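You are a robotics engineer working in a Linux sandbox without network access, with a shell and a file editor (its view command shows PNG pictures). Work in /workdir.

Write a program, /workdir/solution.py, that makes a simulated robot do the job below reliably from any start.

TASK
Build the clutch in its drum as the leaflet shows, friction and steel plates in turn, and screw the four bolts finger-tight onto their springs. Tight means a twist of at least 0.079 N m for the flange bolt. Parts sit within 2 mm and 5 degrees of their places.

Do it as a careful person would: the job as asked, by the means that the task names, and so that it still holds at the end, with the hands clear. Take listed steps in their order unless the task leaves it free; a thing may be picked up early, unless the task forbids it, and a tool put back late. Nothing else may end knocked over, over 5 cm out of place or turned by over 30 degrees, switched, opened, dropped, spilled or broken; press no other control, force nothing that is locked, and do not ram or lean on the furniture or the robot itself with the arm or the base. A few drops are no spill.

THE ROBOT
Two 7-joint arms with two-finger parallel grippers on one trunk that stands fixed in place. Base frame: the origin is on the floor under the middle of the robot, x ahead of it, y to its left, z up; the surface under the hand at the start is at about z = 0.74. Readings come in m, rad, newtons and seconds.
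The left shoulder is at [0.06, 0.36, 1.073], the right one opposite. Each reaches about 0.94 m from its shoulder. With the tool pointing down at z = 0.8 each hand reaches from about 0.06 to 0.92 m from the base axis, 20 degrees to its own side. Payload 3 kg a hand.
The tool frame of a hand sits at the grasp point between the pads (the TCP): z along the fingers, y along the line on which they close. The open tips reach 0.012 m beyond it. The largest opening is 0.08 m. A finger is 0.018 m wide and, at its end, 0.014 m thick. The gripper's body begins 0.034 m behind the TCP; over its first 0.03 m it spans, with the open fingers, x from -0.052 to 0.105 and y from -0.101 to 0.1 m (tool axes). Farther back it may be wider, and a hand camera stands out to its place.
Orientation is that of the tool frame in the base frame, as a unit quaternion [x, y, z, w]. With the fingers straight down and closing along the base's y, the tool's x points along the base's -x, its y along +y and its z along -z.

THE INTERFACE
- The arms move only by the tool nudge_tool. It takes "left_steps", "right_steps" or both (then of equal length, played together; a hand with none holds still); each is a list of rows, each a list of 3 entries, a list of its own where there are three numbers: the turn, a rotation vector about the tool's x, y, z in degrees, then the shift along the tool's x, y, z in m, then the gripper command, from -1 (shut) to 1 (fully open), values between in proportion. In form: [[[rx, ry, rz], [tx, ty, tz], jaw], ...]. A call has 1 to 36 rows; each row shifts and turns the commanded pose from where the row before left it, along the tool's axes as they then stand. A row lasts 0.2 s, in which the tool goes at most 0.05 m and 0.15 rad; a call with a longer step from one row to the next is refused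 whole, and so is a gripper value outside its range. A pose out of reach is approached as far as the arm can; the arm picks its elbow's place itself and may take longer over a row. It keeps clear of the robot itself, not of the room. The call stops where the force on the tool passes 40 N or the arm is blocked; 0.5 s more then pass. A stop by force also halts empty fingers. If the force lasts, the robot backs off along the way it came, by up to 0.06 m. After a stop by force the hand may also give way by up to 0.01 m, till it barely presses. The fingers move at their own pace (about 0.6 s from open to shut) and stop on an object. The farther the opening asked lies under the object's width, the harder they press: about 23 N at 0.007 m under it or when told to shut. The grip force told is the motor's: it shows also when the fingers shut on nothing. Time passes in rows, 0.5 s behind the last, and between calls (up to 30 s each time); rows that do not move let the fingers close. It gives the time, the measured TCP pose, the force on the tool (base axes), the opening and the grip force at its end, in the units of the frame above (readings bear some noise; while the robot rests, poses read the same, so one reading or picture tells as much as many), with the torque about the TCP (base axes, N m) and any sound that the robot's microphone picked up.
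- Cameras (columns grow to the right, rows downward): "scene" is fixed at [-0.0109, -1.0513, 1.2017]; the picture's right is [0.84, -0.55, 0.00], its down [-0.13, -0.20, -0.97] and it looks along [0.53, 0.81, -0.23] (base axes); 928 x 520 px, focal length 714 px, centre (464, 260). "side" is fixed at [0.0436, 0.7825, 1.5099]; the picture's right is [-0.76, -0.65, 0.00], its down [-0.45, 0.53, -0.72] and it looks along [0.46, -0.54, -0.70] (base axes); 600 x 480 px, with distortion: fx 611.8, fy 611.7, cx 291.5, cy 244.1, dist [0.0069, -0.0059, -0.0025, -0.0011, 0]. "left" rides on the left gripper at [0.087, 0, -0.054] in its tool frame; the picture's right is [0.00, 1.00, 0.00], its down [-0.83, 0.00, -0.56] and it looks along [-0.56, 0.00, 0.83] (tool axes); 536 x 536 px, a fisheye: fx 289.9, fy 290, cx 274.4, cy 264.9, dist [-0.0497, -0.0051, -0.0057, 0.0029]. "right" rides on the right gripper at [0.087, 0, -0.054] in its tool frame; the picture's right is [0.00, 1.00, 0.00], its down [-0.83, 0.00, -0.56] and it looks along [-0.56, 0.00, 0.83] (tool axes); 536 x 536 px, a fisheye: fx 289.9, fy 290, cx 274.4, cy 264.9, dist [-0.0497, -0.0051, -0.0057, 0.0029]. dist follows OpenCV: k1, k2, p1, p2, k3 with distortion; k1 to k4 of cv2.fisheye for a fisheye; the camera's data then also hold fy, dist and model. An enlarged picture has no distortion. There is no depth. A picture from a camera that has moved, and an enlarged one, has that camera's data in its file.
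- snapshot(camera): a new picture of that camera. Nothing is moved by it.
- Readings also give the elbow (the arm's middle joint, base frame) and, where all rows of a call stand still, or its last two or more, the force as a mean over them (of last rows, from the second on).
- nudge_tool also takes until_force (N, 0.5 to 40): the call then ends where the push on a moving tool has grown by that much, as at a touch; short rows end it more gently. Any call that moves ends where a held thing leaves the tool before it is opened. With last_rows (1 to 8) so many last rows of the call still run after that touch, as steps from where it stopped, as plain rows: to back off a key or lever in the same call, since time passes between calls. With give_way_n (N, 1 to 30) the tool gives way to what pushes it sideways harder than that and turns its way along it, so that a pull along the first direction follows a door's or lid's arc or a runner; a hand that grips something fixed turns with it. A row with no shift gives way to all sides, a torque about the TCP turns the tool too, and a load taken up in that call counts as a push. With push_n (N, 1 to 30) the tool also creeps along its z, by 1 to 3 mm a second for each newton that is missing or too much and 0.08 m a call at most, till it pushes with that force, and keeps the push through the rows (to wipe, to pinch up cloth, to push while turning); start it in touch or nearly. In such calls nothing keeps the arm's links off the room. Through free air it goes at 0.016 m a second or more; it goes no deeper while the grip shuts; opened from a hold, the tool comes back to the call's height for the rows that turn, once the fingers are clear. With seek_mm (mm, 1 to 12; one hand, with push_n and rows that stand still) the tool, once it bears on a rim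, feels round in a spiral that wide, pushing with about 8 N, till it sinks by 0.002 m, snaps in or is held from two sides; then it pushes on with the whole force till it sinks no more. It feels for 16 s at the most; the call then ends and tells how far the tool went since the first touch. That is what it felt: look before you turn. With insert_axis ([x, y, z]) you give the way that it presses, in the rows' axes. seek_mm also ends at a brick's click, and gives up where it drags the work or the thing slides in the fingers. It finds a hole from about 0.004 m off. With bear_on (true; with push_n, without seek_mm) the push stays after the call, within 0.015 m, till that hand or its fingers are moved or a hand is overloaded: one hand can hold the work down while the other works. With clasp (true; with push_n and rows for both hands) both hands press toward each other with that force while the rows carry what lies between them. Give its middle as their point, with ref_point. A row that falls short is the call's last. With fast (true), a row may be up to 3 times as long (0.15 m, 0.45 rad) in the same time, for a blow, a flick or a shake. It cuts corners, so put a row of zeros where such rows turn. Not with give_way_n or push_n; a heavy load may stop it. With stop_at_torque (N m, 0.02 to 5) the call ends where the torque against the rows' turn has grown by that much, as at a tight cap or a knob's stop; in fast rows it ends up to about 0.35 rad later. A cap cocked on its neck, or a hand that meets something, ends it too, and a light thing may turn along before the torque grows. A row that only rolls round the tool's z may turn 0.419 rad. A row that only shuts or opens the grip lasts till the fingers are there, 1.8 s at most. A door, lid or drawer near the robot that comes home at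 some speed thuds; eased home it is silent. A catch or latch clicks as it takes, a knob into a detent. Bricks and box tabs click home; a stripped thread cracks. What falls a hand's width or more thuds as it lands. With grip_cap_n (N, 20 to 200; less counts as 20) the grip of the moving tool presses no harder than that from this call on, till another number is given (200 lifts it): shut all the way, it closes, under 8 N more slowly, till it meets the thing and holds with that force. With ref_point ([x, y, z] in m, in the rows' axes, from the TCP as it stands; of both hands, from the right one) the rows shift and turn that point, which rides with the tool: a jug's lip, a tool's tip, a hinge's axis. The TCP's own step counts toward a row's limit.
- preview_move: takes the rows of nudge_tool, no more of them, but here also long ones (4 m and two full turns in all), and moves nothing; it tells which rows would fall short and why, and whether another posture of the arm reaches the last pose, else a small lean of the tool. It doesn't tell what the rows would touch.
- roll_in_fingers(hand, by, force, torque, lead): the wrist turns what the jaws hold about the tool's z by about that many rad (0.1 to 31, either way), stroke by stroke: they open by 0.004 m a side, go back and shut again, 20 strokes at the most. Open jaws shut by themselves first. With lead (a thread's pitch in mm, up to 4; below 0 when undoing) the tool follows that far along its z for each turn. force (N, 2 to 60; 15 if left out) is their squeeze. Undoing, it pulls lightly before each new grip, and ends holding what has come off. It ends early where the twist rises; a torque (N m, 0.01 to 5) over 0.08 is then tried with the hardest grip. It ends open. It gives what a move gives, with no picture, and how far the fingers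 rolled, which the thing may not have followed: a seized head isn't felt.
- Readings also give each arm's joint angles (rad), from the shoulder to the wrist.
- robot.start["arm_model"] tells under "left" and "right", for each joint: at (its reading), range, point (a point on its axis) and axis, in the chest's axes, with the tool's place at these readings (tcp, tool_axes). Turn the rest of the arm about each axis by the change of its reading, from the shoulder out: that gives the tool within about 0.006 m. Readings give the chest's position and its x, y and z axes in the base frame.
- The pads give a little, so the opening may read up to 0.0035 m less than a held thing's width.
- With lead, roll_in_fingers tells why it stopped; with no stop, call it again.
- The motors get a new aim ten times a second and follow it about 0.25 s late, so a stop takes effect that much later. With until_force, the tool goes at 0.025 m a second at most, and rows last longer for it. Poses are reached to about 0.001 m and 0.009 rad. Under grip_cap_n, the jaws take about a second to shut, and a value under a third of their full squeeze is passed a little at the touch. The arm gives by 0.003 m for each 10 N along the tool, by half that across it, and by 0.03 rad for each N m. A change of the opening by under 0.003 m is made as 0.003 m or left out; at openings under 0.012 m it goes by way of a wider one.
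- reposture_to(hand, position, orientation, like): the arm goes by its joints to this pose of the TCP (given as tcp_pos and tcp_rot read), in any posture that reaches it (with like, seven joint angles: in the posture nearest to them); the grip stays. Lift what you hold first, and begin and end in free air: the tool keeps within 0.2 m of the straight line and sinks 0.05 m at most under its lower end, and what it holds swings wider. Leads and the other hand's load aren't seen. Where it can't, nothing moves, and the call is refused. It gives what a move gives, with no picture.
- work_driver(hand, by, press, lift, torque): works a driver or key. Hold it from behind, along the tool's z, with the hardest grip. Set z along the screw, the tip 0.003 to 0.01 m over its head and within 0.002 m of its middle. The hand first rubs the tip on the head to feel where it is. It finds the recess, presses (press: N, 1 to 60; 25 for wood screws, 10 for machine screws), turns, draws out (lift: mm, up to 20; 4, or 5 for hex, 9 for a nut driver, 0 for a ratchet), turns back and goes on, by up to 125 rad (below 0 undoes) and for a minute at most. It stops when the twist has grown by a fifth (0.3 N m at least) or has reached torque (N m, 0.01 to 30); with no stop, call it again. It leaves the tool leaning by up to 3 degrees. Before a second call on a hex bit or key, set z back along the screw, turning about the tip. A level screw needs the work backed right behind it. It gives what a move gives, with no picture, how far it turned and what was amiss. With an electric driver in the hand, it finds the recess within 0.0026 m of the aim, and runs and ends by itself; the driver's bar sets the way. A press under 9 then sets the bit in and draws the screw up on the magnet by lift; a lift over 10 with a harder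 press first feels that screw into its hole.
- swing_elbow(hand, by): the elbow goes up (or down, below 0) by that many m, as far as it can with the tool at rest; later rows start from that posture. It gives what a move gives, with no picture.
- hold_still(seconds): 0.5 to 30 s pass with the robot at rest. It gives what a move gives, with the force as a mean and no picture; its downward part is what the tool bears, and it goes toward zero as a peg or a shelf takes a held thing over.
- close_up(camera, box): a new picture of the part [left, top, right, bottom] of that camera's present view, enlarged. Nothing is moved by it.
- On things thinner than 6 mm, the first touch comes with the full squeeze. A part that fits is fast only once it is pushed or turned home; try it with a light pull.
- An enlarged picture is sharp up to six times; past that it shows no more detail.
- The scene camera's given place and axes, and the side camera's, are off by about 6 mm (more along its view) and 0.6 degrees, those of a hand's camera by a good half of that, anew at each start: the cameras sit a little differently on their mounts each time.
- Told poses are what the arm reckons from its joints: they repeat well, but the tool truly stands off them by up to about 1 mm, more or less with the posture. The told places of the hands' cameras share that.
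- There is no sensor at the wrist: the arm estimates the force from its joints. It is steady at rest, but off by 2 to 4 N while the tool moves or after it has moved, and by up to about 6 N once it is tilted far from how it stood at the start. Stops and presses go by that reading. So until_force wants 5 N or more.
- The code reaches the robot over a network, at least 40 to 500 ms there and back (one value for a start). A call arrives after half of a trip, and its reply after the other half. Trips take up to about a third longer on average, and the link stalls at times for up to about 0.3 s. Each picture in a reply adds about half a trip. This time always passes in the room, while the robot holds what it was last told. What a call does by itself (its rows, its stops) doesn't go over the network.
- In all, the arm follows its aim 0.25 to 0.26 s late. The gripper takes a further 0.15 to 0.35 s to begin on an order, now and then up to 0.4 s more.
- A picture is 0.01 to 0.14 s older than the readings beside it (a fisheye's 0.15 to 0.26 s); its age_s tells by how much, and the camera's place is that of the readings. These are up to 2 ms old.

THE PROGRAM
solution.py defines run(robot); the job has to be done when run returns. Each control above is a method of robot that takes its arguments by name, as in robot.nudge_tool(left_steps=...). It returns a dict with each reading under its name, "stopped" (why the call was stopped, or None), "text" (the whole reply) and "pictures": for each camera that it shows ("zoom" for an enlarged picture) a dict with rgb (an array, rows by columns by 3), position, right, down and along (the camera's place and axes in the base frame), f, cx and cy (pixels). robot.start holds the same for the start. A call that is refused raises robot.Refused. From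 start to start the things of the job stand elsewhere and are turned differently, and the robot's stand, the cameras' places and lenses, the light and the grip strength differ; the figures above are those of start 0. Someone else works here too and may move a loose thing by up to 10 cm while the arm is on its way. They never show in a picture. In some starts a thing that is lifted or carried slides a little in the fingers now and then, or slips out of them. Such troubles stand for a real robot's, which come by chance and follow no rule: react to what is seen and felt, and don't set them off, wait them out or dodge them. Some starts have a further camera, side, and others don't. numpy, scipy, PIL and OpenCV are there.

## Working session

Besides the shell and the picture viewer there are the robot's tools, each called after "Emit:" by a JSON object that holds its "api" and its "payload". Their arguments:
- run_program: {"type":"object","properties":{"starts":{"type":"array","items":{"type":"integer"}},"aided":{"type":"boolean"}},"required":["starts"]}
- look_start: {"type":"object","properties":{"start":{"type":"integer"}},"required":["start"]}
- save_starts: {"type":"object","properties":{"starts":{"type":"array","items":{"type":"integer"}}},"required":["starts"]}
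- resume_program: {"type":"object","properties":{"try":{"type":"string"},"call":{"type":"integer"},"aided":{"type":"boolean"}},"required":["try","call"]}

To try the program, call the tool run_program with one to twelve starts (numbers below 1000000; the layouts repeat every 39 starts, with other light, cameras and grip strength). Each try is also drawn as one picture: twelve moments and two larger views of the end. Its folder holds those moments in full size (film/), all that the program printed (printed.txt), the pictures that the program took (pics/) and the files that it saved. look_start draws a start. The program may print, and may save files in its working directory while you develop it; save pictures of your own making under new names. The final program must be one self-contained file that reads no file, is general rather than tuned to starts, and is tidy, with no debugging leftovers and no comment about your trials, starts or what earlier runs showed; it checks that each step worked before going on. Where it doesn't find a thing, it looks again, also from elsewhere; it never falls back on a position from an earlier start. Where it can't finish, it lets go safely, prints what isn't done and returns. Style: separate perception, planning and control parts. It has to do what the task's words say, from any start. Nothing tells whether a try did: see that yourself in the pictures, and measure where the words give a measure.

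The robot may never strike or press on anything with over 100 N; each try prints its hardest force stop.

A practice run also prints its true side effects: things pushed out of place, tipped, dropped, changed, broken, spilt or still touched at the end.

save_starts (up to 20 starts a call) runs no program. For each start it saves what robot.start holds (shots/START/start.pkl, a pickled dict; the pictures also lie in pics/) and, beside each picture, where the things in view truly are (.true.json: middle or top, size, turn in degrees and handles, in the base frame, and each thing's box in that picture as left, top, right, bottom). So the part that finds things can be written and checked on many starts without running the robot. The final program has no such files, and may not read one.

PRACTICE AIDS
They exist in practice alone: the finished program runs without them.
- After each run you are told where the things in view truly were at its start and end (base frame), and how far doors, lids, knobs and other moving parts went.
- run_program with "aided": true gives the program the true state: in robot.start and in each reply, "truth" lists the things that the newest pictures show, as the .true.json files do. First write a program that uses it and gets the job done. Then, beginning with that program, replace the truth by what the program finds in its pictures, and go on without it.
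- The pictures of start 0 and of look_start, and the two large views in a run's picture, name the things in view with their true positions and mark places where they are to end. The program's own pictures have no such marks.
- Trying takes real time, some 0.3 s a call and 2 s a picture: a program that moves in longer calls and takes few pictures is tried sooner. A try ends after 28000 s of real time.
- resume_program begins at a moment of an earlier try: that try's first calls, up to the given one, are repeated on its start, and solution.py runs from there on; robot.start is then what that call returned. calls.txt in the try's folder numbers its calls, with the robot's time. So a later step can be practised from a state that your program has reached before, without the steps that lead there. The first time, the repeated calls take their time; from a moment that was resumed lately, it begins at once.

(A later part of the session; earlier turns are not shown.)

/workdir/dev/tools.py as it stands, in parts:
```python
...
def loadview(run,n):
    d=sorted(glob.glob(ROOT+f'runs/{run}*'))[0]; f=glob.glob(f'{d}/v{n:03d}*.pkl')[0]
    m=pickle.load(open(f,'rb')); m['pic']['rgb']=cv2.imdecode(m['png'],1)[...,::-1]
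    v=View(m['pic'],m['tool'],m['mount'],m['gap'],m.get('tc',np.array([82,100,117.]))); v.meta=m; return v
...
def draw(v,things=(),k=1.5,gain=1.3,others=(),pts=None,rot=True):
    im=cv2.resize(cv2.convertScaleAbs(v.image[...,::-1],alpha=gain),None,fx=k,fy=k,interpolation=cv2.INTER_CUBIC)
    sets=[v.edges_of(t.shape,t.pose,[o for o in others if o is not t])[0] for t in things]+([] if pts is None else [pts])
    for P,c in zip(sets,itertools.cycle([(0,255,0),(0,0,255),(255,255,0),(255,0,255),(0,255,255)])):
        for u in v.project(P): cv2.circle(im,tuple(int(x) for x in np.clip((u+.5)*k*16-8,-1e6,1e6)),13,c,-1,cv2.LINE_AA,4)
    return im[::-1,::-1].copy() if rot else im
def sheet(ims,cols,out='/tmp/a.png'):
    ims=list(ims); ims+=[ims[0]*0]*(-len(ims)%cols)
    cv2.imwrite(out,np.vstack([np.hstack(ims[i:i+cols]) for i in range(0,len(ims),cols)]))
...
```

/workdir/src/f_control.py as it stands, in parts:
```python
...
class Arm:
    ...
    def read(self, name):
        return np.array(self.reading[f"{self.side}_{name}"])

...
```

Emit:
{"api": "run_program", "payload": {"starts": [3,4,5,9,10,11,13,15,20,26,31,37], "aided": true}}

```text
start 3: the program ran to its end; ended at 1787 s after 694 calls; force stops 0; side effects: none; picture: runs/018_start3/film.png
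truly, at the start (base frame, m): splined hub middle [0.618, 0.232, 0.763], turned -80.0 degrees; brown friction plate middle [0.654, 0.409, 0.758], turned -80.0 degrees; steel plate middle [0.621, -0.125, 0.758], turned -87.0 degrees; brown friction plate middle [0.629, 0.554, 0.758], turned -66.0 degrees; steel plate middle [0.617, -0.266, 0.758], turned -77.0 degrees; brown friction plate middle [0.804, 0.434, 0.758], turned -52.0 degrees; steel plate middle [0.772, -0.129, 0.758], turned -67.0 degrees; brown friction plate middle [0.779, 0.58, 0.758], turned -38.0 degrees; webbed pressure plate middle [0.832, -0.331, 0.758], turned -67.0 degrees; lifter pin middle [0.785, 0.031, 0.753], turned -112.0 degrees; blue spring middle [0.631, 0.063, 0.762], turned 172.0 degrees; blue spring middle [0.689, 0.176, 0.748], turned -94.0 degrees; blue spring middle [0.524, 0.051, 0.753], turned 3.0 degrees; blue spring middle [0.74, 0.223, 0.761], turned 53.0 degrees; flange bolt middle [0.527, 0.147, 0.754], turned 35.0 degrees; flange bolt middle [0.837, 0.227, 0.762], turned 28.0 degrees
truly, at the end (base frame, m): splined hub middle [0.797, 0.15, 0.797], turned -90.0 degrees; brown friction plate middle [0.797, 0.15, 0.779], turned 0.0 degrees; steel plate middle [0.797, 0.15, 0.782], turned 0.0 degrees; brown friction plate middle [0.797, 0.15, 0.788], turned 0.0 degrees; steel plate middle [0.798, 0.15, 0.791], turned 30.0 degrees; brown friction plate middle [0.797, 0.151, 0.793], turned -135.0 degrees; steel plate middle [0.797, 0.151, 0.786], turned 30.0 degrees; brown friction plate middle [0.797, 0.15, 0.784], turned -135.0 degrees; webbed pressure plate middle [0.798, 0.15, 0.806], turned -90.0 degrees; lifter pin middle [0.797, 0.15, 0.804], turned -159.0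 degrees; blue spring middle [0.779, 0.131, 0.818], turned 172.0 degrees; blue spring middle [0.778, 0.17, 0.818], turned 157.0 degrees; blue spring middle [0.817, 0.17, 0.818], turned 2.0 degrees; blue spring middle [0.817, 0.131, 0.818], turned 28.0 degrees; flange bolt middle [0.778, 0.169, 0.832], turned 60.0 degrees; flange bolt middle [0.778, 0.131, 0.832], turned 180.0 degrees
Setback: the left arm did not arrive: stopped in row 5 (left hand): the held thing left the tool; the commanded pose is now the measured one.
Setback: the fingers did not close on the bolt.
Setback: the bolt cannot be gripped.
Setback: the bolt cannot be gripped.
Not fitted: bolt.

start 4: the program ran to its end; ended at 951 s after 348 calls; force stops 0; side effects: none; picture: runs/018_start4/film.png
truly, at the start (base frame, m): splined hub middle [0.575, 0.175, 0.763], turned -78.0 degrees; brown friction plate middle [0.606, 0.331, 0.758], turned -90.0 degrees; steel plate middle [0.597, -0.136, 0.758], turned -85.0 degrees; brown friction plate middle [0.606, 0.479, 0.758], turned -76.0 degrees; steel plate middle [0.596, -0.277, 0.758], turned -75.0 degrees; brown friction plate middle [0.758, 0.331, 0.758], turned -62.0 degrees; steel plate middle [0.749, -0.137, 0.758], turned -66.0 degrees; brown friction plate middle [0.758, 0.479, 0.758], turned -48.0 degrees; webbed pressure plate middle [0.78, -0.349, 0.759], turned 17.0 degrees; lifter pin middle [0.812, -0.016, 0.747], turned -86.0 degrees; blue spring middle [0.444, 0.173, 0.753], turned -154.0 degrees; blue spring middle [0.423, -0.091, 0.753], turned 130.0 degrees; blue spring middle [0.799, -0.027, 0.753], turned 177.0 degrees; blue spring middle [0.404, 0.059, 0.753], turned -96.0 degrees; flange bolt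 middle [0.493, -0.058, 0.754], turned 138.0 degrees; flange bolt middle [0.68, -0.023, 0.754], turned 128.0 degrees
truly, at the end (base frame, m): splined hub middle [0.747, 0.1, 0.797], turned -90.0 degrees; brown friction plate middle [0.747, 0.101, 0.784], turned 0.0 degrees; steel plate middle [0.747, 0.101, 0.782], turned 0.0 degrees; brown friction plate middle [0.748, 0.1, 0.793], turned 0.0 degrees; steel plate middle [0.747, 0.1, 0.791], turned -150.0 degrees; brown friction plate middle [0.747, 0.1, 0.779], turned -135.0 degrees; steel plate middle [0.748, 0.101, 0.786], turned -60.0 degrees; brown friction plate middle [0.747, 0.1, 0.788], turned -135.0 degrees; webbed pressure plate middle [0.78, -0.349, 0.759], turned 17.0 degrees; lifter pin middle [0.812, -0.016, 0.747], turned -86.0 degrees; blue spring middle [0.444, 0.173, 0.753], turned -154.0 degrees; blue spring middle [0.423, -0.091, 0.753], turned 130.0 degrees; blue spring middle [0.799, -0.027, 0.753], turned 177.0 degrees; blue spring middle [0.404, 0.059, 0.753], turned -96.0 degrees; flange bolt middle [0.493, -0.058, 0.754], turned 138.0 degrees; flange bolt middle [0.68, -0.023, 0.754], turned 128.0 degrees
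Setback: the lifter pin cannot be gripped.
Setback: the lifter pin cannot be gripped.
Setback: the lifter pin cannot be gripped.
Not fitted: lifter pin, pressure plate, spring, spring, spring, spring, bolt, bolt, bolt, bolt.

start 5: the program did not end by itself; ended at 134 s after 72 calls; force stops 0; side effects: cl hub is still touched; picture: runs/018_start5/film.png
truly, at the start (base frame, m): splined hub middle [0.632, 0.226, 0.763], turned -84.0 degrees; brown friction plate middle [0.656, 0.381, 0.758], turned -90.0 degrees; steel plate middle [0.58, -0.099, 0.758], turned -84.0 degrees; brown friction plate middle [0.656, 0.529, 0.758], turned -76.0 degrees; steel plate middle [0.581, -0.24, 0.758], turned -74.0 degrees; brown friction plate middle [0.808, 0.381, 0.758], turned -62.0 degrees; steel plate middle [0.732, -0.098, 0.758], turned -65.0 degrees; brown friction plate middle [0.808, 0.529, 0.758], turned -48.0 degrees; webbed pressure plate middle [0.816, -0.275, 0.758], turned -30.0 degrees; lifter pin middle [0.819, 0.038, 0.753], turned -102.0 degrees; blue spring middle [0.466, 0.201, 0.753], turned -165.0 degrees; blue spring middle [0.64, 0.101, 0.762], turned 97.0 degrees; blue spring middle [0.864, 0.192, 0.761], turned -114.0 degrees; blue spring middle [0.751, 0.26, 0.748], turned -2.0 degrees; flange bolt middle [0.662, 0.012, 0.763], turned 3.0 degrees; flange bolt middle [0.518, 0.3, 0.754], turned 14.0 degrees
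truly, at the end (base frame, m): splined hub middle [0.797, 0.15, 0.84], turned -90.0 degrees; brown friction plate middle [0.656, 0.381, 0.758], turned -90.0 degrees; steel plate middle [0.58, -0.099, 0.758], turned -84.0 degrees; brown friction plate middle [0.656, 0.529, 0.758], turned -76.0 degrees; steel plate middle [0.581, -0.24, 0.758], turned -74.0 degrees; brown friction plate middle [0.808, 0.381, 0.758], turned -62.0 degrees; steel plate middle [0.732, -0.098, 0.758], turned -65.0 degrees; brown friction plate middle [0.808, 0.529, 0.758], turned -48.0 degrees; webbed pressure plate middle [0.816, -0.275, 0.758], turned -30.0 degrees; lifter pin middle [0.819, 0.038, 0.753], turned -102.0 degrees; blue spring middle [0.466, 0.201, 0.753], turned -165.0 degrees; blue spring middle [0.64, 0.101, 0.762], turned 97.0 degrees; blue spring middle [0.864, 0.192, 0.761], turned -114.0 degrees; blue spring middle [0.751, 0.26, 0.748], turned -2.0 degrees; flange bolt middle [0.662, 0.012, 0.763], turned 3.0 degrees; flange bolt middle [0.518, 0.3, 0.754], turned 14.0 degrees

start 9: the program ran to its end; ended at 1244 s after 408 calls; force stops 0; side effects: none; picture: runs/018_start9/film.png
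truly, at the start (base frame, m): splined hub middle [0.581, 0.19, 0.763], turned -86.0 degrees; brown friction plate middle [0.593, 0.362, 0.758], turned -90.0 degrees; steel plate middle [0.606, -0.134, 0.758], turned -85.0 degrees; brown friction plate middle [0.593, 0.51, 0.758], turned -76.0 degrees; steel plate middle [0.606, -0.275, 0.758], turned -75.0 degrees; brown friction plate middle [0.745, 0.361, 0.758], turned -62.0 degrees; steel plate middle [0.758, -0.134, 0.758], turned -65.0 degrees; brown friction plate middle [0.745, 0.509, 0.758], turned -48.0 degrees; webbed pressure plate middle [0.82, -0.31, 0.759], turned -93.0 degrees; lifter pin middle [0.497, -0.131, 0.753], turned 99.0 degrees; blue spring middle [0.788, 0.206, 0.748], turned -1.0 degrees; blue spring middle [0.666, 0.005, 0.753], turned 112.0 degrees; blue spring middle [0.726, -0.035, 0.753], turned 88.0 degrees; blue spring middle [0.429, 0.197, 0.753], turned 30.0 degrees; flange bolt middle [0.499, -0.01, 0.754], turned -136.0 degrees; flange bolt middle [0.481, 0.318, 0.754], turned 36.0 degrees
truly, at the end (base frame, m): splined hub middle [0.747, 0.1, 0.797], turned 0.0 degrees; brown friction plate middle [0.747, 0.1, 0.779], turned 0.0 degrees; steel plate middle [0.747, 0.101, 0.793], turned 0.0 degrees; brown friction plate middle [0.593, 0.51, 0.758], turned -76.0 degrees; steel plate middle [0.746, 0.101, 0.797], turned -180.0 degrees; brown friction plate middle [0.745, 0.361, 0.758], turned -62.0 degrees; steel plate middle [0.747, 0.101, 0.795], turned -61.0 degrees; brown friction plate middle [0.745, 0.509, 0.758], turned -48.0 degrees; webbed pressure plate middle [0.82, -0.31, 0.759], turned -93.0 degrees; lifter pin middle [0.497, -0.131, 0.753], turned 99.0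 degrees; blue spring middle [0.788, 0.206, 0.748], turned -1.0 degrees; blue spring middle [0.666, 0.005, 0.753], turned 112.0 degrees; blue spring middle [0.726, -0.035, 0.753], turned 88.0 degrees; blue spring middle [0.429, 0.197, 0.753], turned 30.0 degrees; flange bolt middle [0.499, -0.01, 0.754], turned -136.0 degrees; flange bolt middle [0.481, 0.318, 0.754], turned 36.0 degrees
Setback: the steel plate does not sit in its place.
Setback: the steel plate does not sit in its place.
Setback: the steel plate does not sit in its place.
Not fitted: steel plate, friction plate, steel plate, friction plate, steel plate, friction plate, lifter pin, pressure plate, spring, spring, spring, spring, bolt, bolt, bolt, bolt.

start 10: the program ran to its end; ended at 1083 s after 395 calls; force stops 0; side effects: none; picture: runs/018_start10/film.png
truly, at the start (base frame, m): splined hub middle [0.528, 0.276, 0.763], turned -83.0 degrees; brown friction plate middle [0.584, 0.471, 0.758], turned -98.0 degrees; steel plate middle [0.601, -0.068, 0.758], turned -84.0 degrees; brown friction plate middle [0.604, 0.617, 0.758], turned -84.0 degrees; steel plate middle [0.602, -0.208, 0.758], turned -75.0 degrees; brown friction plate middle [0.735, 0.45, 0.758], turned -70.0 degrees; steel plate middle [0.753, -0.067, 0.758], turned -65.0 degrees; brown friction plate middle [0.755, 0.596, 0.758], turned -56.0 degrees; webbed pressure plate middle [0.78, -0.214, 0.76], turned 80.0 degrees; lifter pin middle [0.799, 0.274, 0.761], turned -72.0 degrees; blue spring middle [0.681, 0.258, 0.761], turned 27.0 degrees; blue spring middle [0.706, 0.133, 0.761], turned -28.0 degrees; blue spring middle [0.424, 0.035, 0.753], turned -81.0 degrees; blue spring middle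 [0.624, 0.171, 0.762], turned -37.0 degrees; flange bolt middle [0.619, 0.046, 0.752], turned -175.0 degrees; flange bolt middle [0.808, 0.147, 0.762], turned -110.0 degrees
truly, at the end (base frame, m): splined hub middle [0.747, 0.201, 0.797], turned 0.0 degrees; brown friction plate middle [0.747, 0.2, 0.779], turned 180.0 degrees; steel plate middle [0.746, 0.2, 0.793], turned -1.0 degrees; brown friction plate middle [0.604, 0.617, 0.758], turned -84.0 degrees; steel plate middle [0.746, 0.2, 0.797], turned 0.0 degrees; brown friction plate middle [0.735, 0.45, 0.758], turned -70.0 degrees; steel plate middle [0.746, 0.2, 0.795], turned 30.0 degrees; brown friction plate middle [0.755, 0.596, 0.758], turned -56.0 degrees; webbed pressure plate middle [0.78, -0.214, 0.76], turned 80.0 degrees; lifter pin middle [0.799, 0.274, 0.761], turned -72.0 degrees; blue spring middle [0.681, 0.258, 0.761], turned 27.0 degrees; blue spring middle [0.706, 0.133, 0.761], turned -28.0 degrees; blue spring middle [0.424, 0.035, 0.753], turned -81.0 degrees; blue spring middle [0.624, 0.171, 0.762], turned -37.0 degrees; flange bolt middle [0.619, 0.046, 0.752], turned -175.0 degrees; flange bolt middle [0.808, 0.147, 0.762], turned -110.0 degrees
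Setback: the steel plate does not sit in its place.
Setback: the steel plate does not sit in its place.
Setback: the steel plate does not sit in its place.
Not fitted: steel plate, friction plate, steel plate, friction plate, steel plate, friction plate, lifter pin, pressure plate, spring, spring, spring, spring, bolt, bolt, bolt, bolt.

start 11: the program ran to its end; ended at 1234 s after 454 calls; force stops 0; side effects: none; picture: runs/018_start11/film.png
truly, at the start (base frame, m): splined hub middle [0.617, 0.27, 0.763], turned -178.0 degrees; brown friction plate middle [0.649, 0.434, 0.758], turned -91.0 degrees; steel plate middle [0.641, -0.04, 0.758], turned -87.0 degrees; brown friction plate middle [0.651, 0.582, 0.758], turned -77.0 degrees; steel plate middle [0.636, -0.18, 0.758], turned -77.0 degrees; brown friction plate middle [0.801, 0.431, 0.758], turned -63.0 degrees; steel plate middle [0.793, -0.045, 0.758], turned -67.0 degrees; brown friction plate middle [0.803, 0.579, 0.758], turned -49.0 degrees; webbed pressure plate middle [0.782, -0.272, 0.758], turned 165.0 degrees; lifter pin middle [0.697, 0.118, 0.75], turned 129.0 degrees; blue spring middle [0.506, 0.129, 0.753], turned 31.0 degrees; blue spring middle [0.834, 0.127, 0.761], turned 11.0 degrees; blue spring middle [0.743, 0.304, 0.753], turned 152.0 degrees; blue spring middle [0.804, 0.306, 0.748], turned 1.0 degrees; flange bolt middle [0.716, 0.197, 0.762], turned -11.0 degrees; flange bolt middle [0.544, 0.403, 0.754], turned -48.0 degrees
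truly, at the end (base frame, m): splined hub middle [0.797, 0.2, 0.797], turned 90.0 degrees; brown friction plate middle [0.797, 0.2, 0.779], turned 0.0 degrees; steel plate middle [0.797, 0.2, 0.793], turned 1.0 degrees; brown friction plate middle [0.651, 0.582, 0.758], turned -77.0 degrees; steel plate middle [0.798, 0.2, 0.796], turned 1.0 degrees; brown friction plate middle [0.801, 0.431, 0.758], turned -63.0 degrees; steel plate middle [0.797, 0.2, 0.795], turned 31.0 degrees; brown friction plate middle [0.803, 0.579, 0.758], turned -49.0 degrees; webbed pressure plate middle [0.782, -0.272, 0.758], turned 165.0 degrees; lifter pin middle [0.697, 0.118, 0.75], turned 129.0 degrees; blue spring middle [0.506, 0.129, 0.753], turned 31.0 degrees; blue spring middle [0.834, 0.127, 0.761], turned 11.0 degrees; blue spring middle [0.743, 0.304, 0.753], turned 152.0 degrees; blue spring middle [0.804, 0.306, 0.748], turned 1.0 degrees; flange bolt middle [0.716, 0.197, 0.762], turned -11.0 degrees; flange bolt middle [0.544, 0.403, 0.754], turned -48.0 degrees
Setback: the steel plate does not sit in its place.
Setback: the steel plate does not sit in its place.
Setback: the steel plate does not sit in its place.
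Not fitted: steel plate, friction plate, steel plate, friction plate, steel plate, friction plate, lifter pin, pressure plate, spring, spring, spring, spring, bolt, bolt, bolt, bolt.

start 13: the program did not end by itself; ended at 110 s after 53 calls; force stops 0; side effects: none; picture: runs/018_start13/film.png
truly, at the start (base frame, m): splined hub middle [0.627, 0.282, 0.763], turned -85.0 degrees; brown friction plate middle [0.64, 0.456, 0.758], turned -91.0 degrees; steel plate middle [0.656, -0.035, 0.758], turned -85.0 degrees; brown friction plate middle [0.643, 0.604, 0.758], turned -77.0 degrees; steel plate middle [0.656, -0.175, 0.758], turned -75.0 degrees; brown friction plate middle [0.792, 0.452, 0.758], turned -63.0 degrees; steel plate middle [0.808, -0.035, 0.758], turned -65.0 degrees; brown friction plate middle [0.795, 0.6, 0.758], turned -49.0 degrees; webbed pressure plate middle [0.832, -0.203, 0.76], turned 116.0 degrees; lifter pin middle [0.529, 0.257, 0.753], turned 175.0 degrees; blue spring middle [0.472, 0.265, 0.753], turned -100.0 degrees; blue spring middle [0.861, 0.08, 0.753], turned 60.0 degrees; blue spring middle [0.676, 0.106, 0.762], turned -28.0 degrees; blue spring middle [0.507, -0.059, 0.753], turned -120.0 degrees; flange bolt middle [0.506, 0.158, 0.754], turned -24.0 degrees; flange bolt middle [0.623, 0.055, 0.752], turned -5.0 degrees
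truly, at the end (base frame, m): splined hub middle [0.627, 0.282, 0.763], turned -85.0 degrees; brown friction plate middle [0.64, 0.456, 0.758], turned -91.0 degrees; steel plate middle [0.656, -0.035, 0.758], turned -85.0 degrees; brown friction plate middle [0.643, 0.604, 0.758], turned -77.0 degrees; steel plate middle [0.656, -0.175, 0.758], turned -75.0 degrees; brown friction plate middle [0.792, 0.452, 0.758], turned -63.0 degrees; steel plate middle [0.808, -0.035, 0.758], turned -65.0 degrees; brown friction plate middle [0.795, 0.6, 0.758], turned -49.0 degrees; webbed pressure plate middle [0.832, -0.203, 0.76], turned 116.0 degrees; lifter pin middle [0.529, 0.257, 0.753], turned 175.0 degrees; blue spring middle [0.472, 0.265, 0.753], turned -100.0 degrees; blue spring middle [0.861, 0.08, 0.753], turned 60.0 degrees; blue spring middle [0.676, 0.106, 0.762], turned -28.0 degrees; blue spring middle [0.507, -0.059, 0.753], turned -120.0 degrees; flange bolt middle [0.506, 0.158, 0.754], turned -24.0 degrees; flange bolt middle [0.623, 0.055, 0.752], turned -5.0 degrees

start 15: the program ran to its end; ended at 1243 s after 433 calls; force stops 0; side effects: none; picture: runs/018_start15/film.png
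truly, at the start (base frame, m): splined hub middle [0.555, 0.184, 0.763], turned -84.0 degrees; brown friction plate middle [0.644, 0.339, 0.758], turned -83.0 degrees; steel plate middle [0.639, -0.162, 0.758], turned -84.0 degrees; brown friction plate middle [0.626, 0.486, 0.758], turned -69.0 degrees; steel plate middle [0.642, -0.302, 0.758], turned -74.0 degrees; brown friction plate middle [0.795, 0.358, 0.758], turned -55.0 degrees; steel plate middle [0.791, -0.158, 0.758], turned -64.0 degrees; brown friction plate middle [0.777, 0.505, 0.758], turned -41.0 degrees; webbed pressure plate middle [0.797, -0.368, 0.76], turned -29.0 degrees; lifter pin middle [0.586, 0.051, 0.762], turned -15.0 degrees; blue spring middle [0.544, 0.058, 0.753], turned -33.0 degrees; blue spring middle [0.854, -0.038, 0.753], turned -158.0 degrees; blue spring middle [0.558, -0.049, 0.748], turned 155.0 degrees; blue spring middle [0.5, 0.073, 0.753], turned -179.0 degrees; flange bolt middle [0.773, 0.003, 0.754], turned -178.0 degrees; flange bolt middle [0.845, 0.166, 0.762], turned -34.0 degrees
truly, at the end (base frame, m): splined hub middle [0.797, 0.1, 0.797], turned 0.0 degrees; brown friction plate middle [0.797, 0.1, 0.779], turned 0.0 degrees; steel plate middle [0.797, 0.1, 0.793], turned -91.0 degrees; brown friction plate middle [0.626, 0.486, 0.758], turned -69.0 degrees; steel plate middle [0.643, -0.304, 0.758], turned 91.0 degrees; brown friction plate middle [0.795, 0.358, 0.758], turned -55.0 degrees; steel plate middle [0.797, 0.1, 0.795], turned -60.0 degrees; brown friction plate middle [0.777, 0.505, 0.758], turned -41.0 degrees; webbed pressure plate middle [0.797, -0.368, 0.76], turned -29.0 degrees; lifter pin middle [0.586, 0.051, 0.762], turned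 -15.0 degrees; blue spring middle [0.544, 0.058, 0.753], turned -33.0 degrees; blue spring middle [0.854, -0.038, 0.753], turned -158.0 degrees; blue spring middle [0.558, -0.049, 0.748], turned 155.0 degrees; blue spring middle [0.5, 0.073, 0.753], turned -179.0 degrees; flange bolt middle [0.773, 0.003, 0.754], turned -178.0 degrees; flange bolt middle [0.845, 0.166, 0.762], turned -34.0 degrees
Setback: the steel plate does not sit in its place.
Setback: the steel plate does not sit in its place.
Setback: the steel plate cannot be brought to the drum.
Not fitted: steel plate, friction plate, steel plate, friction plate, steel plate, friction plate, lifter pin, pressure plate, spring, spring, spring, spring, bolt, bolt, bolt, bolt.

start 20: the program ran to its end; ended at 1029 s after 399 calls; force stops 0; side effects: none; picture: runs/018_start20/film.png
truly, at the start (base frame, m): splined hub middle [0.675, 0.275, 0.763], turned -78.0 degrees; brown friction plate middle [0.619, 0.489, 0.758], turned -107.0 degrees; steel plate middle [0.704, -0.039, 0.758], turned -85.0 degrees; brown friction plate middle [0.662, 0.63, 0.758], turned -93.0 degrees; steel plate middle [0.705, -0.18, 0.758], turned -75.0 degrees; brown friction plate middle [0.764, 0.444, 0.758], turned -79.0 degrees; steel plate middle [0.856, -0.039, 0.758], turned -65.0 degrees; brown friction plate middle [0.807, 0.586, 0.758], turned -65.0 degrees; webbed pressure plate middle [0.851, -0.231, 0.76], turned 95.0 degrees; lifter pin middle [0.561, 0.247, 0.753], turned 33.0 degrees; blue spring middle [0.473, 0.062, 0.753], turned 177.0 degrees; blue spring middle [0.861, 0.085, 0.753], turned 9.0 degrees; blue spring middle [0.546, 0.11, 0.753], turned -90.0 degrees; blue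 spring middle [0.912, 0.327, 0.753], turned -144.0 degrees; flange bolt middle [0.585, -0.134, 0.754], turned 130.0 degrees; flange bolt middle [0.71, 0.155, 0.763], turned 28.0 degrees
truly, at the end (base frame, m): splined hub middle [0.847, 0.201, 0.797], turned -90.0 degrees; brown friction plate middle [0.847, 0.2, 0.779], turned 90.0 degrees; steel plate middle [0.847, 0.201, 0.794], turned -89.0 degrees; brown friction plate middle [0.662, 0.63, 0.758], turned -93.0 degrees; steel plate middle [0.847, 0.201, 0.795], turned -1.0 degrees; brown friction plate middle [0.764, 0.444, 0.758], turned -79.0 degrees; steel plate middle [0.847, 0.201, 0.797], turned 30.0 degrees; brown friction plate middle [0.807, 0.586, 0.758], turned -65.0 degrees; webbed pressure plate middle [0.848, -0.232, 0.76], turned 95.0 degrees; lifter pin middle [0.561, 0.247, 0.753], turned 33.0 degrees; blue spring middle [0.473, 0.062, 0.753], turned 177.0 degrees; blue spring middle [0.861, 0.085, 0.753], turned 9.0 degrees; blue spring middle [0.546, 0.11, 0.753], turned -90.0 degrees; blue spring middle [0.912, 0.327, 0.753], turned -144.0 degrees; flange bolt middle [0.585, -0.134, 0.754], turned 130.0 degrees; flange bolt middle [0.71, 0.155, 0.763], turned 28.0 degrees
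Setback: the steel plate does not sit in its place.
Setback: the steel plate does not sit in its place.
Setback: the steel plate does not sit in its place.
Not fitted: steel plate, friction plate, steel plate, friction plate, steel plate, friction plate, lifter pin, pressure plate, spring, spring, spring, spring, bolt, bolt, bolt, bolt.

start 26: the program did not end by itself; ended at 76 s after 52 calls; force stops 0; side effects: none; picture: runs/018_start26/film.png
truly, at the start (base frame, m): splined hub middle [0.575, 0.225, 0.763], turned -78.0 degrees; brown friction plate middle [0.528, 0.402, 0.758], turned -86.0 degrees; steel plate middle [0.598, -0.098, 0.758], turned -86.0 degrees; brown friction plate middle [0.519, 0.55, 0.758], turned -72.0 degrees; steel plate middle [0.597, -0.239, 0.758], turned -76.0 degrees; brown friction plate middle [0.68, 0.412, 0.758], turned -58.0 degrees; steel plate middle [0.75, -0.1, 0.758], turned -66.0 degrees; brown friction plate middle [0.671, 0.559, 0.758], turned -44.0 degrees; webbed pressure plate middle [0.803, -0.307, 0.758], turned -30.0 degrees; lifter pin middle [0.675, 0.051, 0.753], turned 152.0 degrees; blue spring middle [0.468, 0.291, 0.753], turned -122.0 degrees; blue spring middle [0.768, 0.04, 0.753], turned -23.0 degrees; blue spring middle [0.81, 0.002, 0.753], turned 163.0 degrees; blue spring middle [0.663, 0.003, 0.753], turned -103.0 degrees; flange bolt middle [0.53, -0.005, 0.747], turned -146.0 degrees; flange bolt middle [0.804, 0.204, 0.762], turned -136.0 degrees
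truly, at the end (base frame, m): splined hub middle [0.575, 0.225, 0.763], turned -78.0 degrees; brown friction plate middle [0.528, 0.402, 0.758], turned -86.0 degrees; steel plate middle [0.598, -0.098, 0.758], turned -86.0 degrees; brown friction plate middle [0.519, 0.55, 0.758], turned -72.0 degrees; steel plate middle [0.597, -0.239, 0.758], turned -76.0 degrees; brown friction plate middle [0.68, 0.412, 0.758], turned -58.0 degrees; steel plate middle [0.75, -0.1, 0.758], turned -66.0 degrees; brown friction plate middle [0.671, 0.559, 0.758], turned -44.0 degrees; webbed pressure plate middle [0.803, -0.307, 0.758], turned -30.0 degrees; lifter pin middle [0.675, 0.051, 0.753], turned 152.0 degrees; blue spring middle [0.468, 0.291, 0.753], turned -122.0 degrees; blue spring middle [0.768, 0.04, 0.753], turned -23.0 degrees; blue spring middle [0.81, 0.002, 0.753], turned 163.0 degrees; blue spring middle [0.663, 0.003, 0.753], turned -103.0 degrees; flange bolt middle [0.53, -0.005, 0.747], turned -146.0 degrees; flange bolt middle [0.804, 0.204, 0.762], turned -136.0 degrees

start 31: the program ran to its end; ended at 1590 s after 611 calls; force stops 0; side effects: none; picture: runs/018_start31/film.png
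truly, at the start (base frame, m): splined hub middle [0.625, 0.275, 0.763], turned -78.0 degrees; brown friction plate middle [0.65, 0.44, 0.758], turned -91.0 degrees; steel plate middle [0.656, -0.035, 0.758], turned -85.0 degrees; brown friction plate middle [0.653, 0.588, 0.758], turned -77.0 degrees; steel plate middle [0.656, -0.175, 0.758], turned -75.0 degrees; brown friction plate middle [0.802, 0.437, 0.758], turned -63.0 degrees; steel plate middle [0.808, -0.035, 0.758], turned -65.0 degrees; brown friction plate middle [0.805, 0.585, 0.758], turned -49.0 degrees; webbed pressure plate middle [0.841, -0.209, 0.76], turned -114.0 degrees; lifter pin middle [0.716, 0.193, 0.761], turned 81.0 degrees; blue spring middle [0.535, 0.097, 0.753], turned -150.0 degrees; blue spring middle [0.693, 0.263, 0.748], turned 87.0 degrees; blue spring middle [0.487, 0.39, 0.753], turned 88.0 degrees; blue spring middle [0.775, 0.307, 0.748], turned 179.0 degrees; flange bolt middle [0.832, 0.316, 0.754], turned 100.0 degrees; flange bolt middle [0.521, -0.055, 0.754], turned -11.0 degrees
truly, at the end (base frame, m): splined hub middle [0.797, 0.2, 0.797], turned -90.0 degrees; brown friction plate middle [0.797, 0.199, 0.779], turned 0.0 degrees; steel plate middle [0.797, 0.199, 0.782], turned -1.0 degrees; brown friction plate middle [0.797, 0.2, 0.788], turned 0.0 degrees; steel plate middle [0.797, 0.2, 0.791], turned -90.0 degrees; brown friction plate middle [0.797, 0.2, 0.793], turned -135.0 degrees; steel plate middle [0.797, 0.199, 0.786], turned 30.0 degrees; brown friction plate middle [0.797, 0.2, 0.784], turned -135.0 degrees; webbed pressure plate middle [0.797, 0.2, 0.806], turned -90.0 degrees; lifter pin middle [0.797, 0.199, 0.804], turned 101.0 degrees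; blue spring middle [0.778, 0.181, 0.818], turned 150.0 degrees; blue spring middle [0.778, 0.218, 0.818], turned -161.0 degrees; blue spring middle [0.816, 0.18, 0.818], turned 24.0 degrees; blue spring middle [0.816, 0.219, 0.818], turned 91.0 degrees; flange bolt middle [0.816, 0.219, 0.832], turned 60.0 degrees; flange bolt middle [0.816, 0.181, 0.832], turned 1.0 degrees
Setback: the bolt is no longer where it was.
The clutch is built and its four bolts are tight.

start 37: the simulator could not run this start; take another
```

```bash
cd /workdir; for s in 5 13 26; do echo == $s; tail -n 3 runs/018_start$s/log.txt | cut -c1-200; tail -n 5 runs/018_start$s/printed.txt| cut -c1-300; tail -n 2 runs/018_start$s/calls.txt; ls -l --time-style=full-iso runs/018_start$s/log.txt; done; ls runs/018_start37; free -g; for s in 9 20; do grep -A14 -m1 "PART 2" runs/018_start$s/log.txt | cut -c1-170; done; cat /sys/fs/cgroup/memory.max /sys/fs/cgroup/memory.peak /sys/fs/cgroup/memory.events
```

```text
== 5
c65     fit 105 hub [40] (632.3 226.5 739.8 5.8 0.2) s 0.70 err(0.3 0.5 0.4) T0
c68     feel l miss (0.3 -0.2 0.2) F (1.0 0.5 0.1) j (0.1 0.6 0.1 2.1 -0.1 0.5 -0.4)
c70     held gap 64.00
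71 134.2 s nudge_tool
72 134.3 s close_up
-rw-r--r-- 1 agent agent 1963 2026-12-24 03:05:27.110423386 +0000 runs/018_start5/log.txt
== 13
c52     fit 47 steel  [33] (656.2 -175.7 756.8 14.9 0.1) s 0.85 err(0.2 -0.7 -0.2) T0
c52     fit 48 steel  [34] (656.0 -175.7 756.4 14.9 0.3) s 0.75 err(0.0 -0.7 -0.6) T0
c52 twist 0.12
52 88.6 s close_up
53 109.7 s nudge_tool
-rw-r--r-- 1 agent agent 612 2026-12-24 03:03:19.123620924 +0000 runs/018_start13/log.txt
== 26
c52     fit 32 steel  [33] (596.8 -239.2 756.6 14.2 0.1) s 0.86 err(-0.2 -0.2 -0.4) T0
c52     fit 33 steel  [34] (596.7 -239.2 756.8 14.2 0.1) s 0.76 err(-0.3 -0.2 -0.2) T0
c52 twist 0.10
51 75.8 s nudge_tool
52 76.0 s close_up
-rw-r--r-- 1 agent agent 614 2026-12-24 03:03:03.537613317 +0000 runs/018_start26/log.txt
fits.pkl
log.txt
pics
printed.txt
solution.py
state57.pkl
state79.pkl
v000.pkl
v001.pkl
v002.pkl
v003.pkl
v004.pkl
v005.pkl
v006.pkl
v007.pkl
v008.pkl
v009.pkl
v010.pkl
v011.pkl
v012.pkl
v013.pkl
v014.pkl
v015.pkl
v016.pkl
v017.pkl
v018.pkl
v019.pkl
v020.pkl
v021.pkl
v022.pkl
v023.pkl
v024.pkl
v025.pkl
v026.pkl
v027.pkl
v028.pkl
v029.pkl
v030.pkl
v031.pkl
v032.pkl
v033.pkl
v034.pkl
v035.pkl
v036.pkl
v037.pkl
v038.pkl
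v039.pkl
v040.pkl
v041.pkl
v042.pkl
v043.pkl
v044.pkl
v045.pkl
v046.pkl
v047.pkl
v048.pkl
v049.pkl
v050.pkl
v051.pkl
v052.pkl
v053.pkl
v054.pkl
v055.pkl
v056.pkl
v057.pkl
v058.pkl
v059.pkl
v060.pkl
v061.pkl
v062.pkl
v063.pkl
v064.pkl
v065.pkl
v066.pkl
v067.pkl
v068.pkl
v069.pkl
v070.pkl
               total        used        free      shared  buff/cache   available
Mem:               3           0           2           0           0           3
Swap:              0           0           0
c108 PART 2 steel plate t 264.10 cpu 58.88
c110     fit 115 steel  [50] (606.2 -134.7 756.3 5.0 0.1) s 0.85 err(0.2 -0.7 -0.7) T0
c110   pick left cost 1.34 grasp 0.00 (559.0 -138.9 765.9 -85.0 0.1) -> (747.1 52.6 818.8 -0.1 0.0)
c112     fit 116 steel  [51] (606.1 -134.8 756.3 5.0 0.1) s 0.90 err(0.1 -0.8 -0.7) T0
c113     feel l miss (-0.0 -0.0 0.1) F (-1.9 -0.5 1.0) j (0.6 0.9 0.2 1.5 -0.2 0.7 -0.6)
c115     held gap 12.60
c117     fit 117 steel  [52] (747.0 101.7 832.0 179.8 0.4) s 0.71 err(0.0 -0.3 -1.0) T0
c117     slid (-0.2 0.4 0.0 0.3 0.0 0.1)
c118     fit 118 drum [53] (746.9 99.9 740.1 -0.1 0.0) s 0.65 
c122     feel l miss (-0.4 0.3 0.6) F (-1.6 0.2 -0.6) j (0.5 1.0 -0.1 1.2 0.1 0.9 0.4)
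c129     fit 119 steel  [54, 55] (747.3 100.8 787.7 -179.9 1.6) s 0.49 err(0.3 -0.2 -5.3) T11
c129   seated False
c129 SETBACK the steel plate does not sit in its place
c135     fit 120 steel  [56, 57] (747.1 100.2 789.4 -180.0 1.5) s 0.41 err(0.1 -0.7 -3.6) T11
c135   seated False
c105 PART 2 steel plate t 222.80 cpu 54.88
c107     fit 111 steel  [47] (704.5 -39.3 756.4 5.2 0.2) s 0.90 err(0.5 -0.3 -0.6) T0
c107   pick left cost 2.87 grasp 0.00 (657.3 -43.7 766.0 -84.8 0.2) -> (799.5 201.1 818.9 -90.0 0.0)
c109     fit 112 steel  [48] (704.5 -39.7 756.5 5.2 0.2) s 0.89 err(0.5 -0.7 -0.5) T0
c112     feel l miss (0.6 0.1 0.3) F (-1.2 1.4 2.3) j (0.4 1.0 0.3 1.4 -0.3 0.8 -0.7)
c114     held gap 12.60
c116     fit 113 steel  [49] (846.4 201.2 832.7 89.8 0.2) s 0.72 err(0.4 0.2 -0.3) T0
c116     slid (0.1 0.3 0.1 0.1 -0.0 0.2)
c117     fit 114 drum [50] (847.2 200.3 740.9 -0.1 0.0) s 0.67 
c119     feel l miss (0.7 0.4 0.1) F (0.5 -1.5 0.0) j (0.1 1.0 0.2 1.2 -0.3 1.0 -1.2)
c126     fit 115 steel  [51, 52] (846.9 200.3 794.1 90.2 1.6) s 0.44 err(-0.1 -0.7 1.1) T13
c126   seated False
c126 SETBACK the steel plate does not sit in its place
c132     fit 116 steel  [53, 54] (846.2 200.1 794.0 89.6 1.2) s 0.42 err(-0.7 -0.9 1.0) T13
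c132   seated Falsecat: /sys/fs/cgroup/memory.max: No such file or directory
cat: /sys/fs/cgroup/memory.peak: No such file or directory
cat: /sys/fs/cgroup/memory.events: No such file or directory
```

```bash
cd /workdir && dmesg 2>/dev/null | grep -i -E "oom|killed" | tail -5 | cut -c1-200; for s in 3 4 31 9 10 11 15 20; do echo == $s; grep -E "pick.*818|pick.*820|fit.*steel.*, " runs/018_start$s/log.txt | sed -E 's/cost.*->//; s/ +/ /g' | cut -c1-120 | head -4 | tail -n 3; done; python - <<'EOF'
exec(open('/workdir/dev/tools.py').read())
sheet([draw(loadview(r,n),k=1) for r,n in (('018_start9',52),('018_start9',54),('018_start9',57),('018_start20',49),('018_start20',51),('018_start20',54))],3)
EOF
```

```text
== 3
c109 pick left (797.3 102.8 818.6 0.1 0.0)
c129 fit 111 steel [55, 56] (797.6 149.2 780.4 -179.8 0.2) s 0.71 err(0.6 0.2 -0.6) T0
c132 pick left (797.1 202.7 818.6 0.1 0.0)
== 4
c108 pick left (747.3 52.8 818.7 0.1 0.0)
c129 fit 118 steel [53, 54] (747.3 100.5 780.4 179.9 0.3) s 0.72 err(0.3 -0.5 -0.6) T0
c131 pick left (747.1 152.7 818.7 0.1 0.0)
== 31
c132 fit 132 steel [55, 56] (798.5 199.6 781.6 180.0 1.3) s 0.60 err(1.6 -0.4 0.6) T0
c182 fit 142 steel [67, 68] (797.4 199.2 786.6 180.0 1.4) s 0.63 err(0.4 -0.8 1.6) T0
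c231 fit 152 steel [79, 80] (797.4 199.4 790.5 0.4 0.5) s 0.68 err(0.4 -0.6 0.5) T0
== 9
c110 pick left (747.1 52.6 818.8 -0.1 0.0)
c129 fit 119 steel [54, 55] (747.3 100.8 787.7 -179.9 1.6) s 0.49 err(0.3 -0.2 -5.3) T11
c135 fit 120 steel [56, 57] (747.1 100.2 789.4 -180.0 1.5) s 0.41 err(0.1 -0.7 -3.6) T11
== 10
c111 pick left (746.6 153.0 818.6 -0.0 0.0)
c134 fit 126 steel [55, 56] (745.7 200.4 792.6 -179.9 1.3) s 0.44 err(-0.3 0.4 0.6) T11
c140 fit 127 steel [57, 58] (746.5 200.6 788.3 180.0 2.0) s 0.50 err(0.5 0.6 -3.7) T11
== 11
c153 pick left (796.5 152.5 818.1 0.1 0.0)
c170 fit 176 steel [84, 85] (796.4 200.1 787.1 -179.6 0.8) s 0.42 err(-0.6 0.1 -4.9) T12
c176 fit 177 steel [86, 87] (796.3 199.9 792.1 179.9 0.4) s 0.41 err(-0.7 -0.1 0.1) T12
== 15
c106 pick left (749.3 100.1 818.7 -90.1 0.0)
c129 fit 125 steel [53, 54] (797.6 99.9 793.5 89.5 0.3) s 0.42 err(0.6 -0.1 1.5) T12
c135 fit 126 steel [55, 56] (797.5 99.9 792.8 89.7 1.0) s 0.43 err(0.5 -0.1 0.8) T12
== 20
c107 pick left (799.5 201.1 818.9 -90.0 0.0)
c126 fit 115 steel [51, 52] (846.9 200.3 794.1 90.2 1.6) s 0.44 err(-0.1 -0.7 1.1) T13
c132 fit 116 steel [53, 54] (846.2 200.1 794.0 89.6 1.2) s 0.42 err(-0.7 -0.9 1.0) T13
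```

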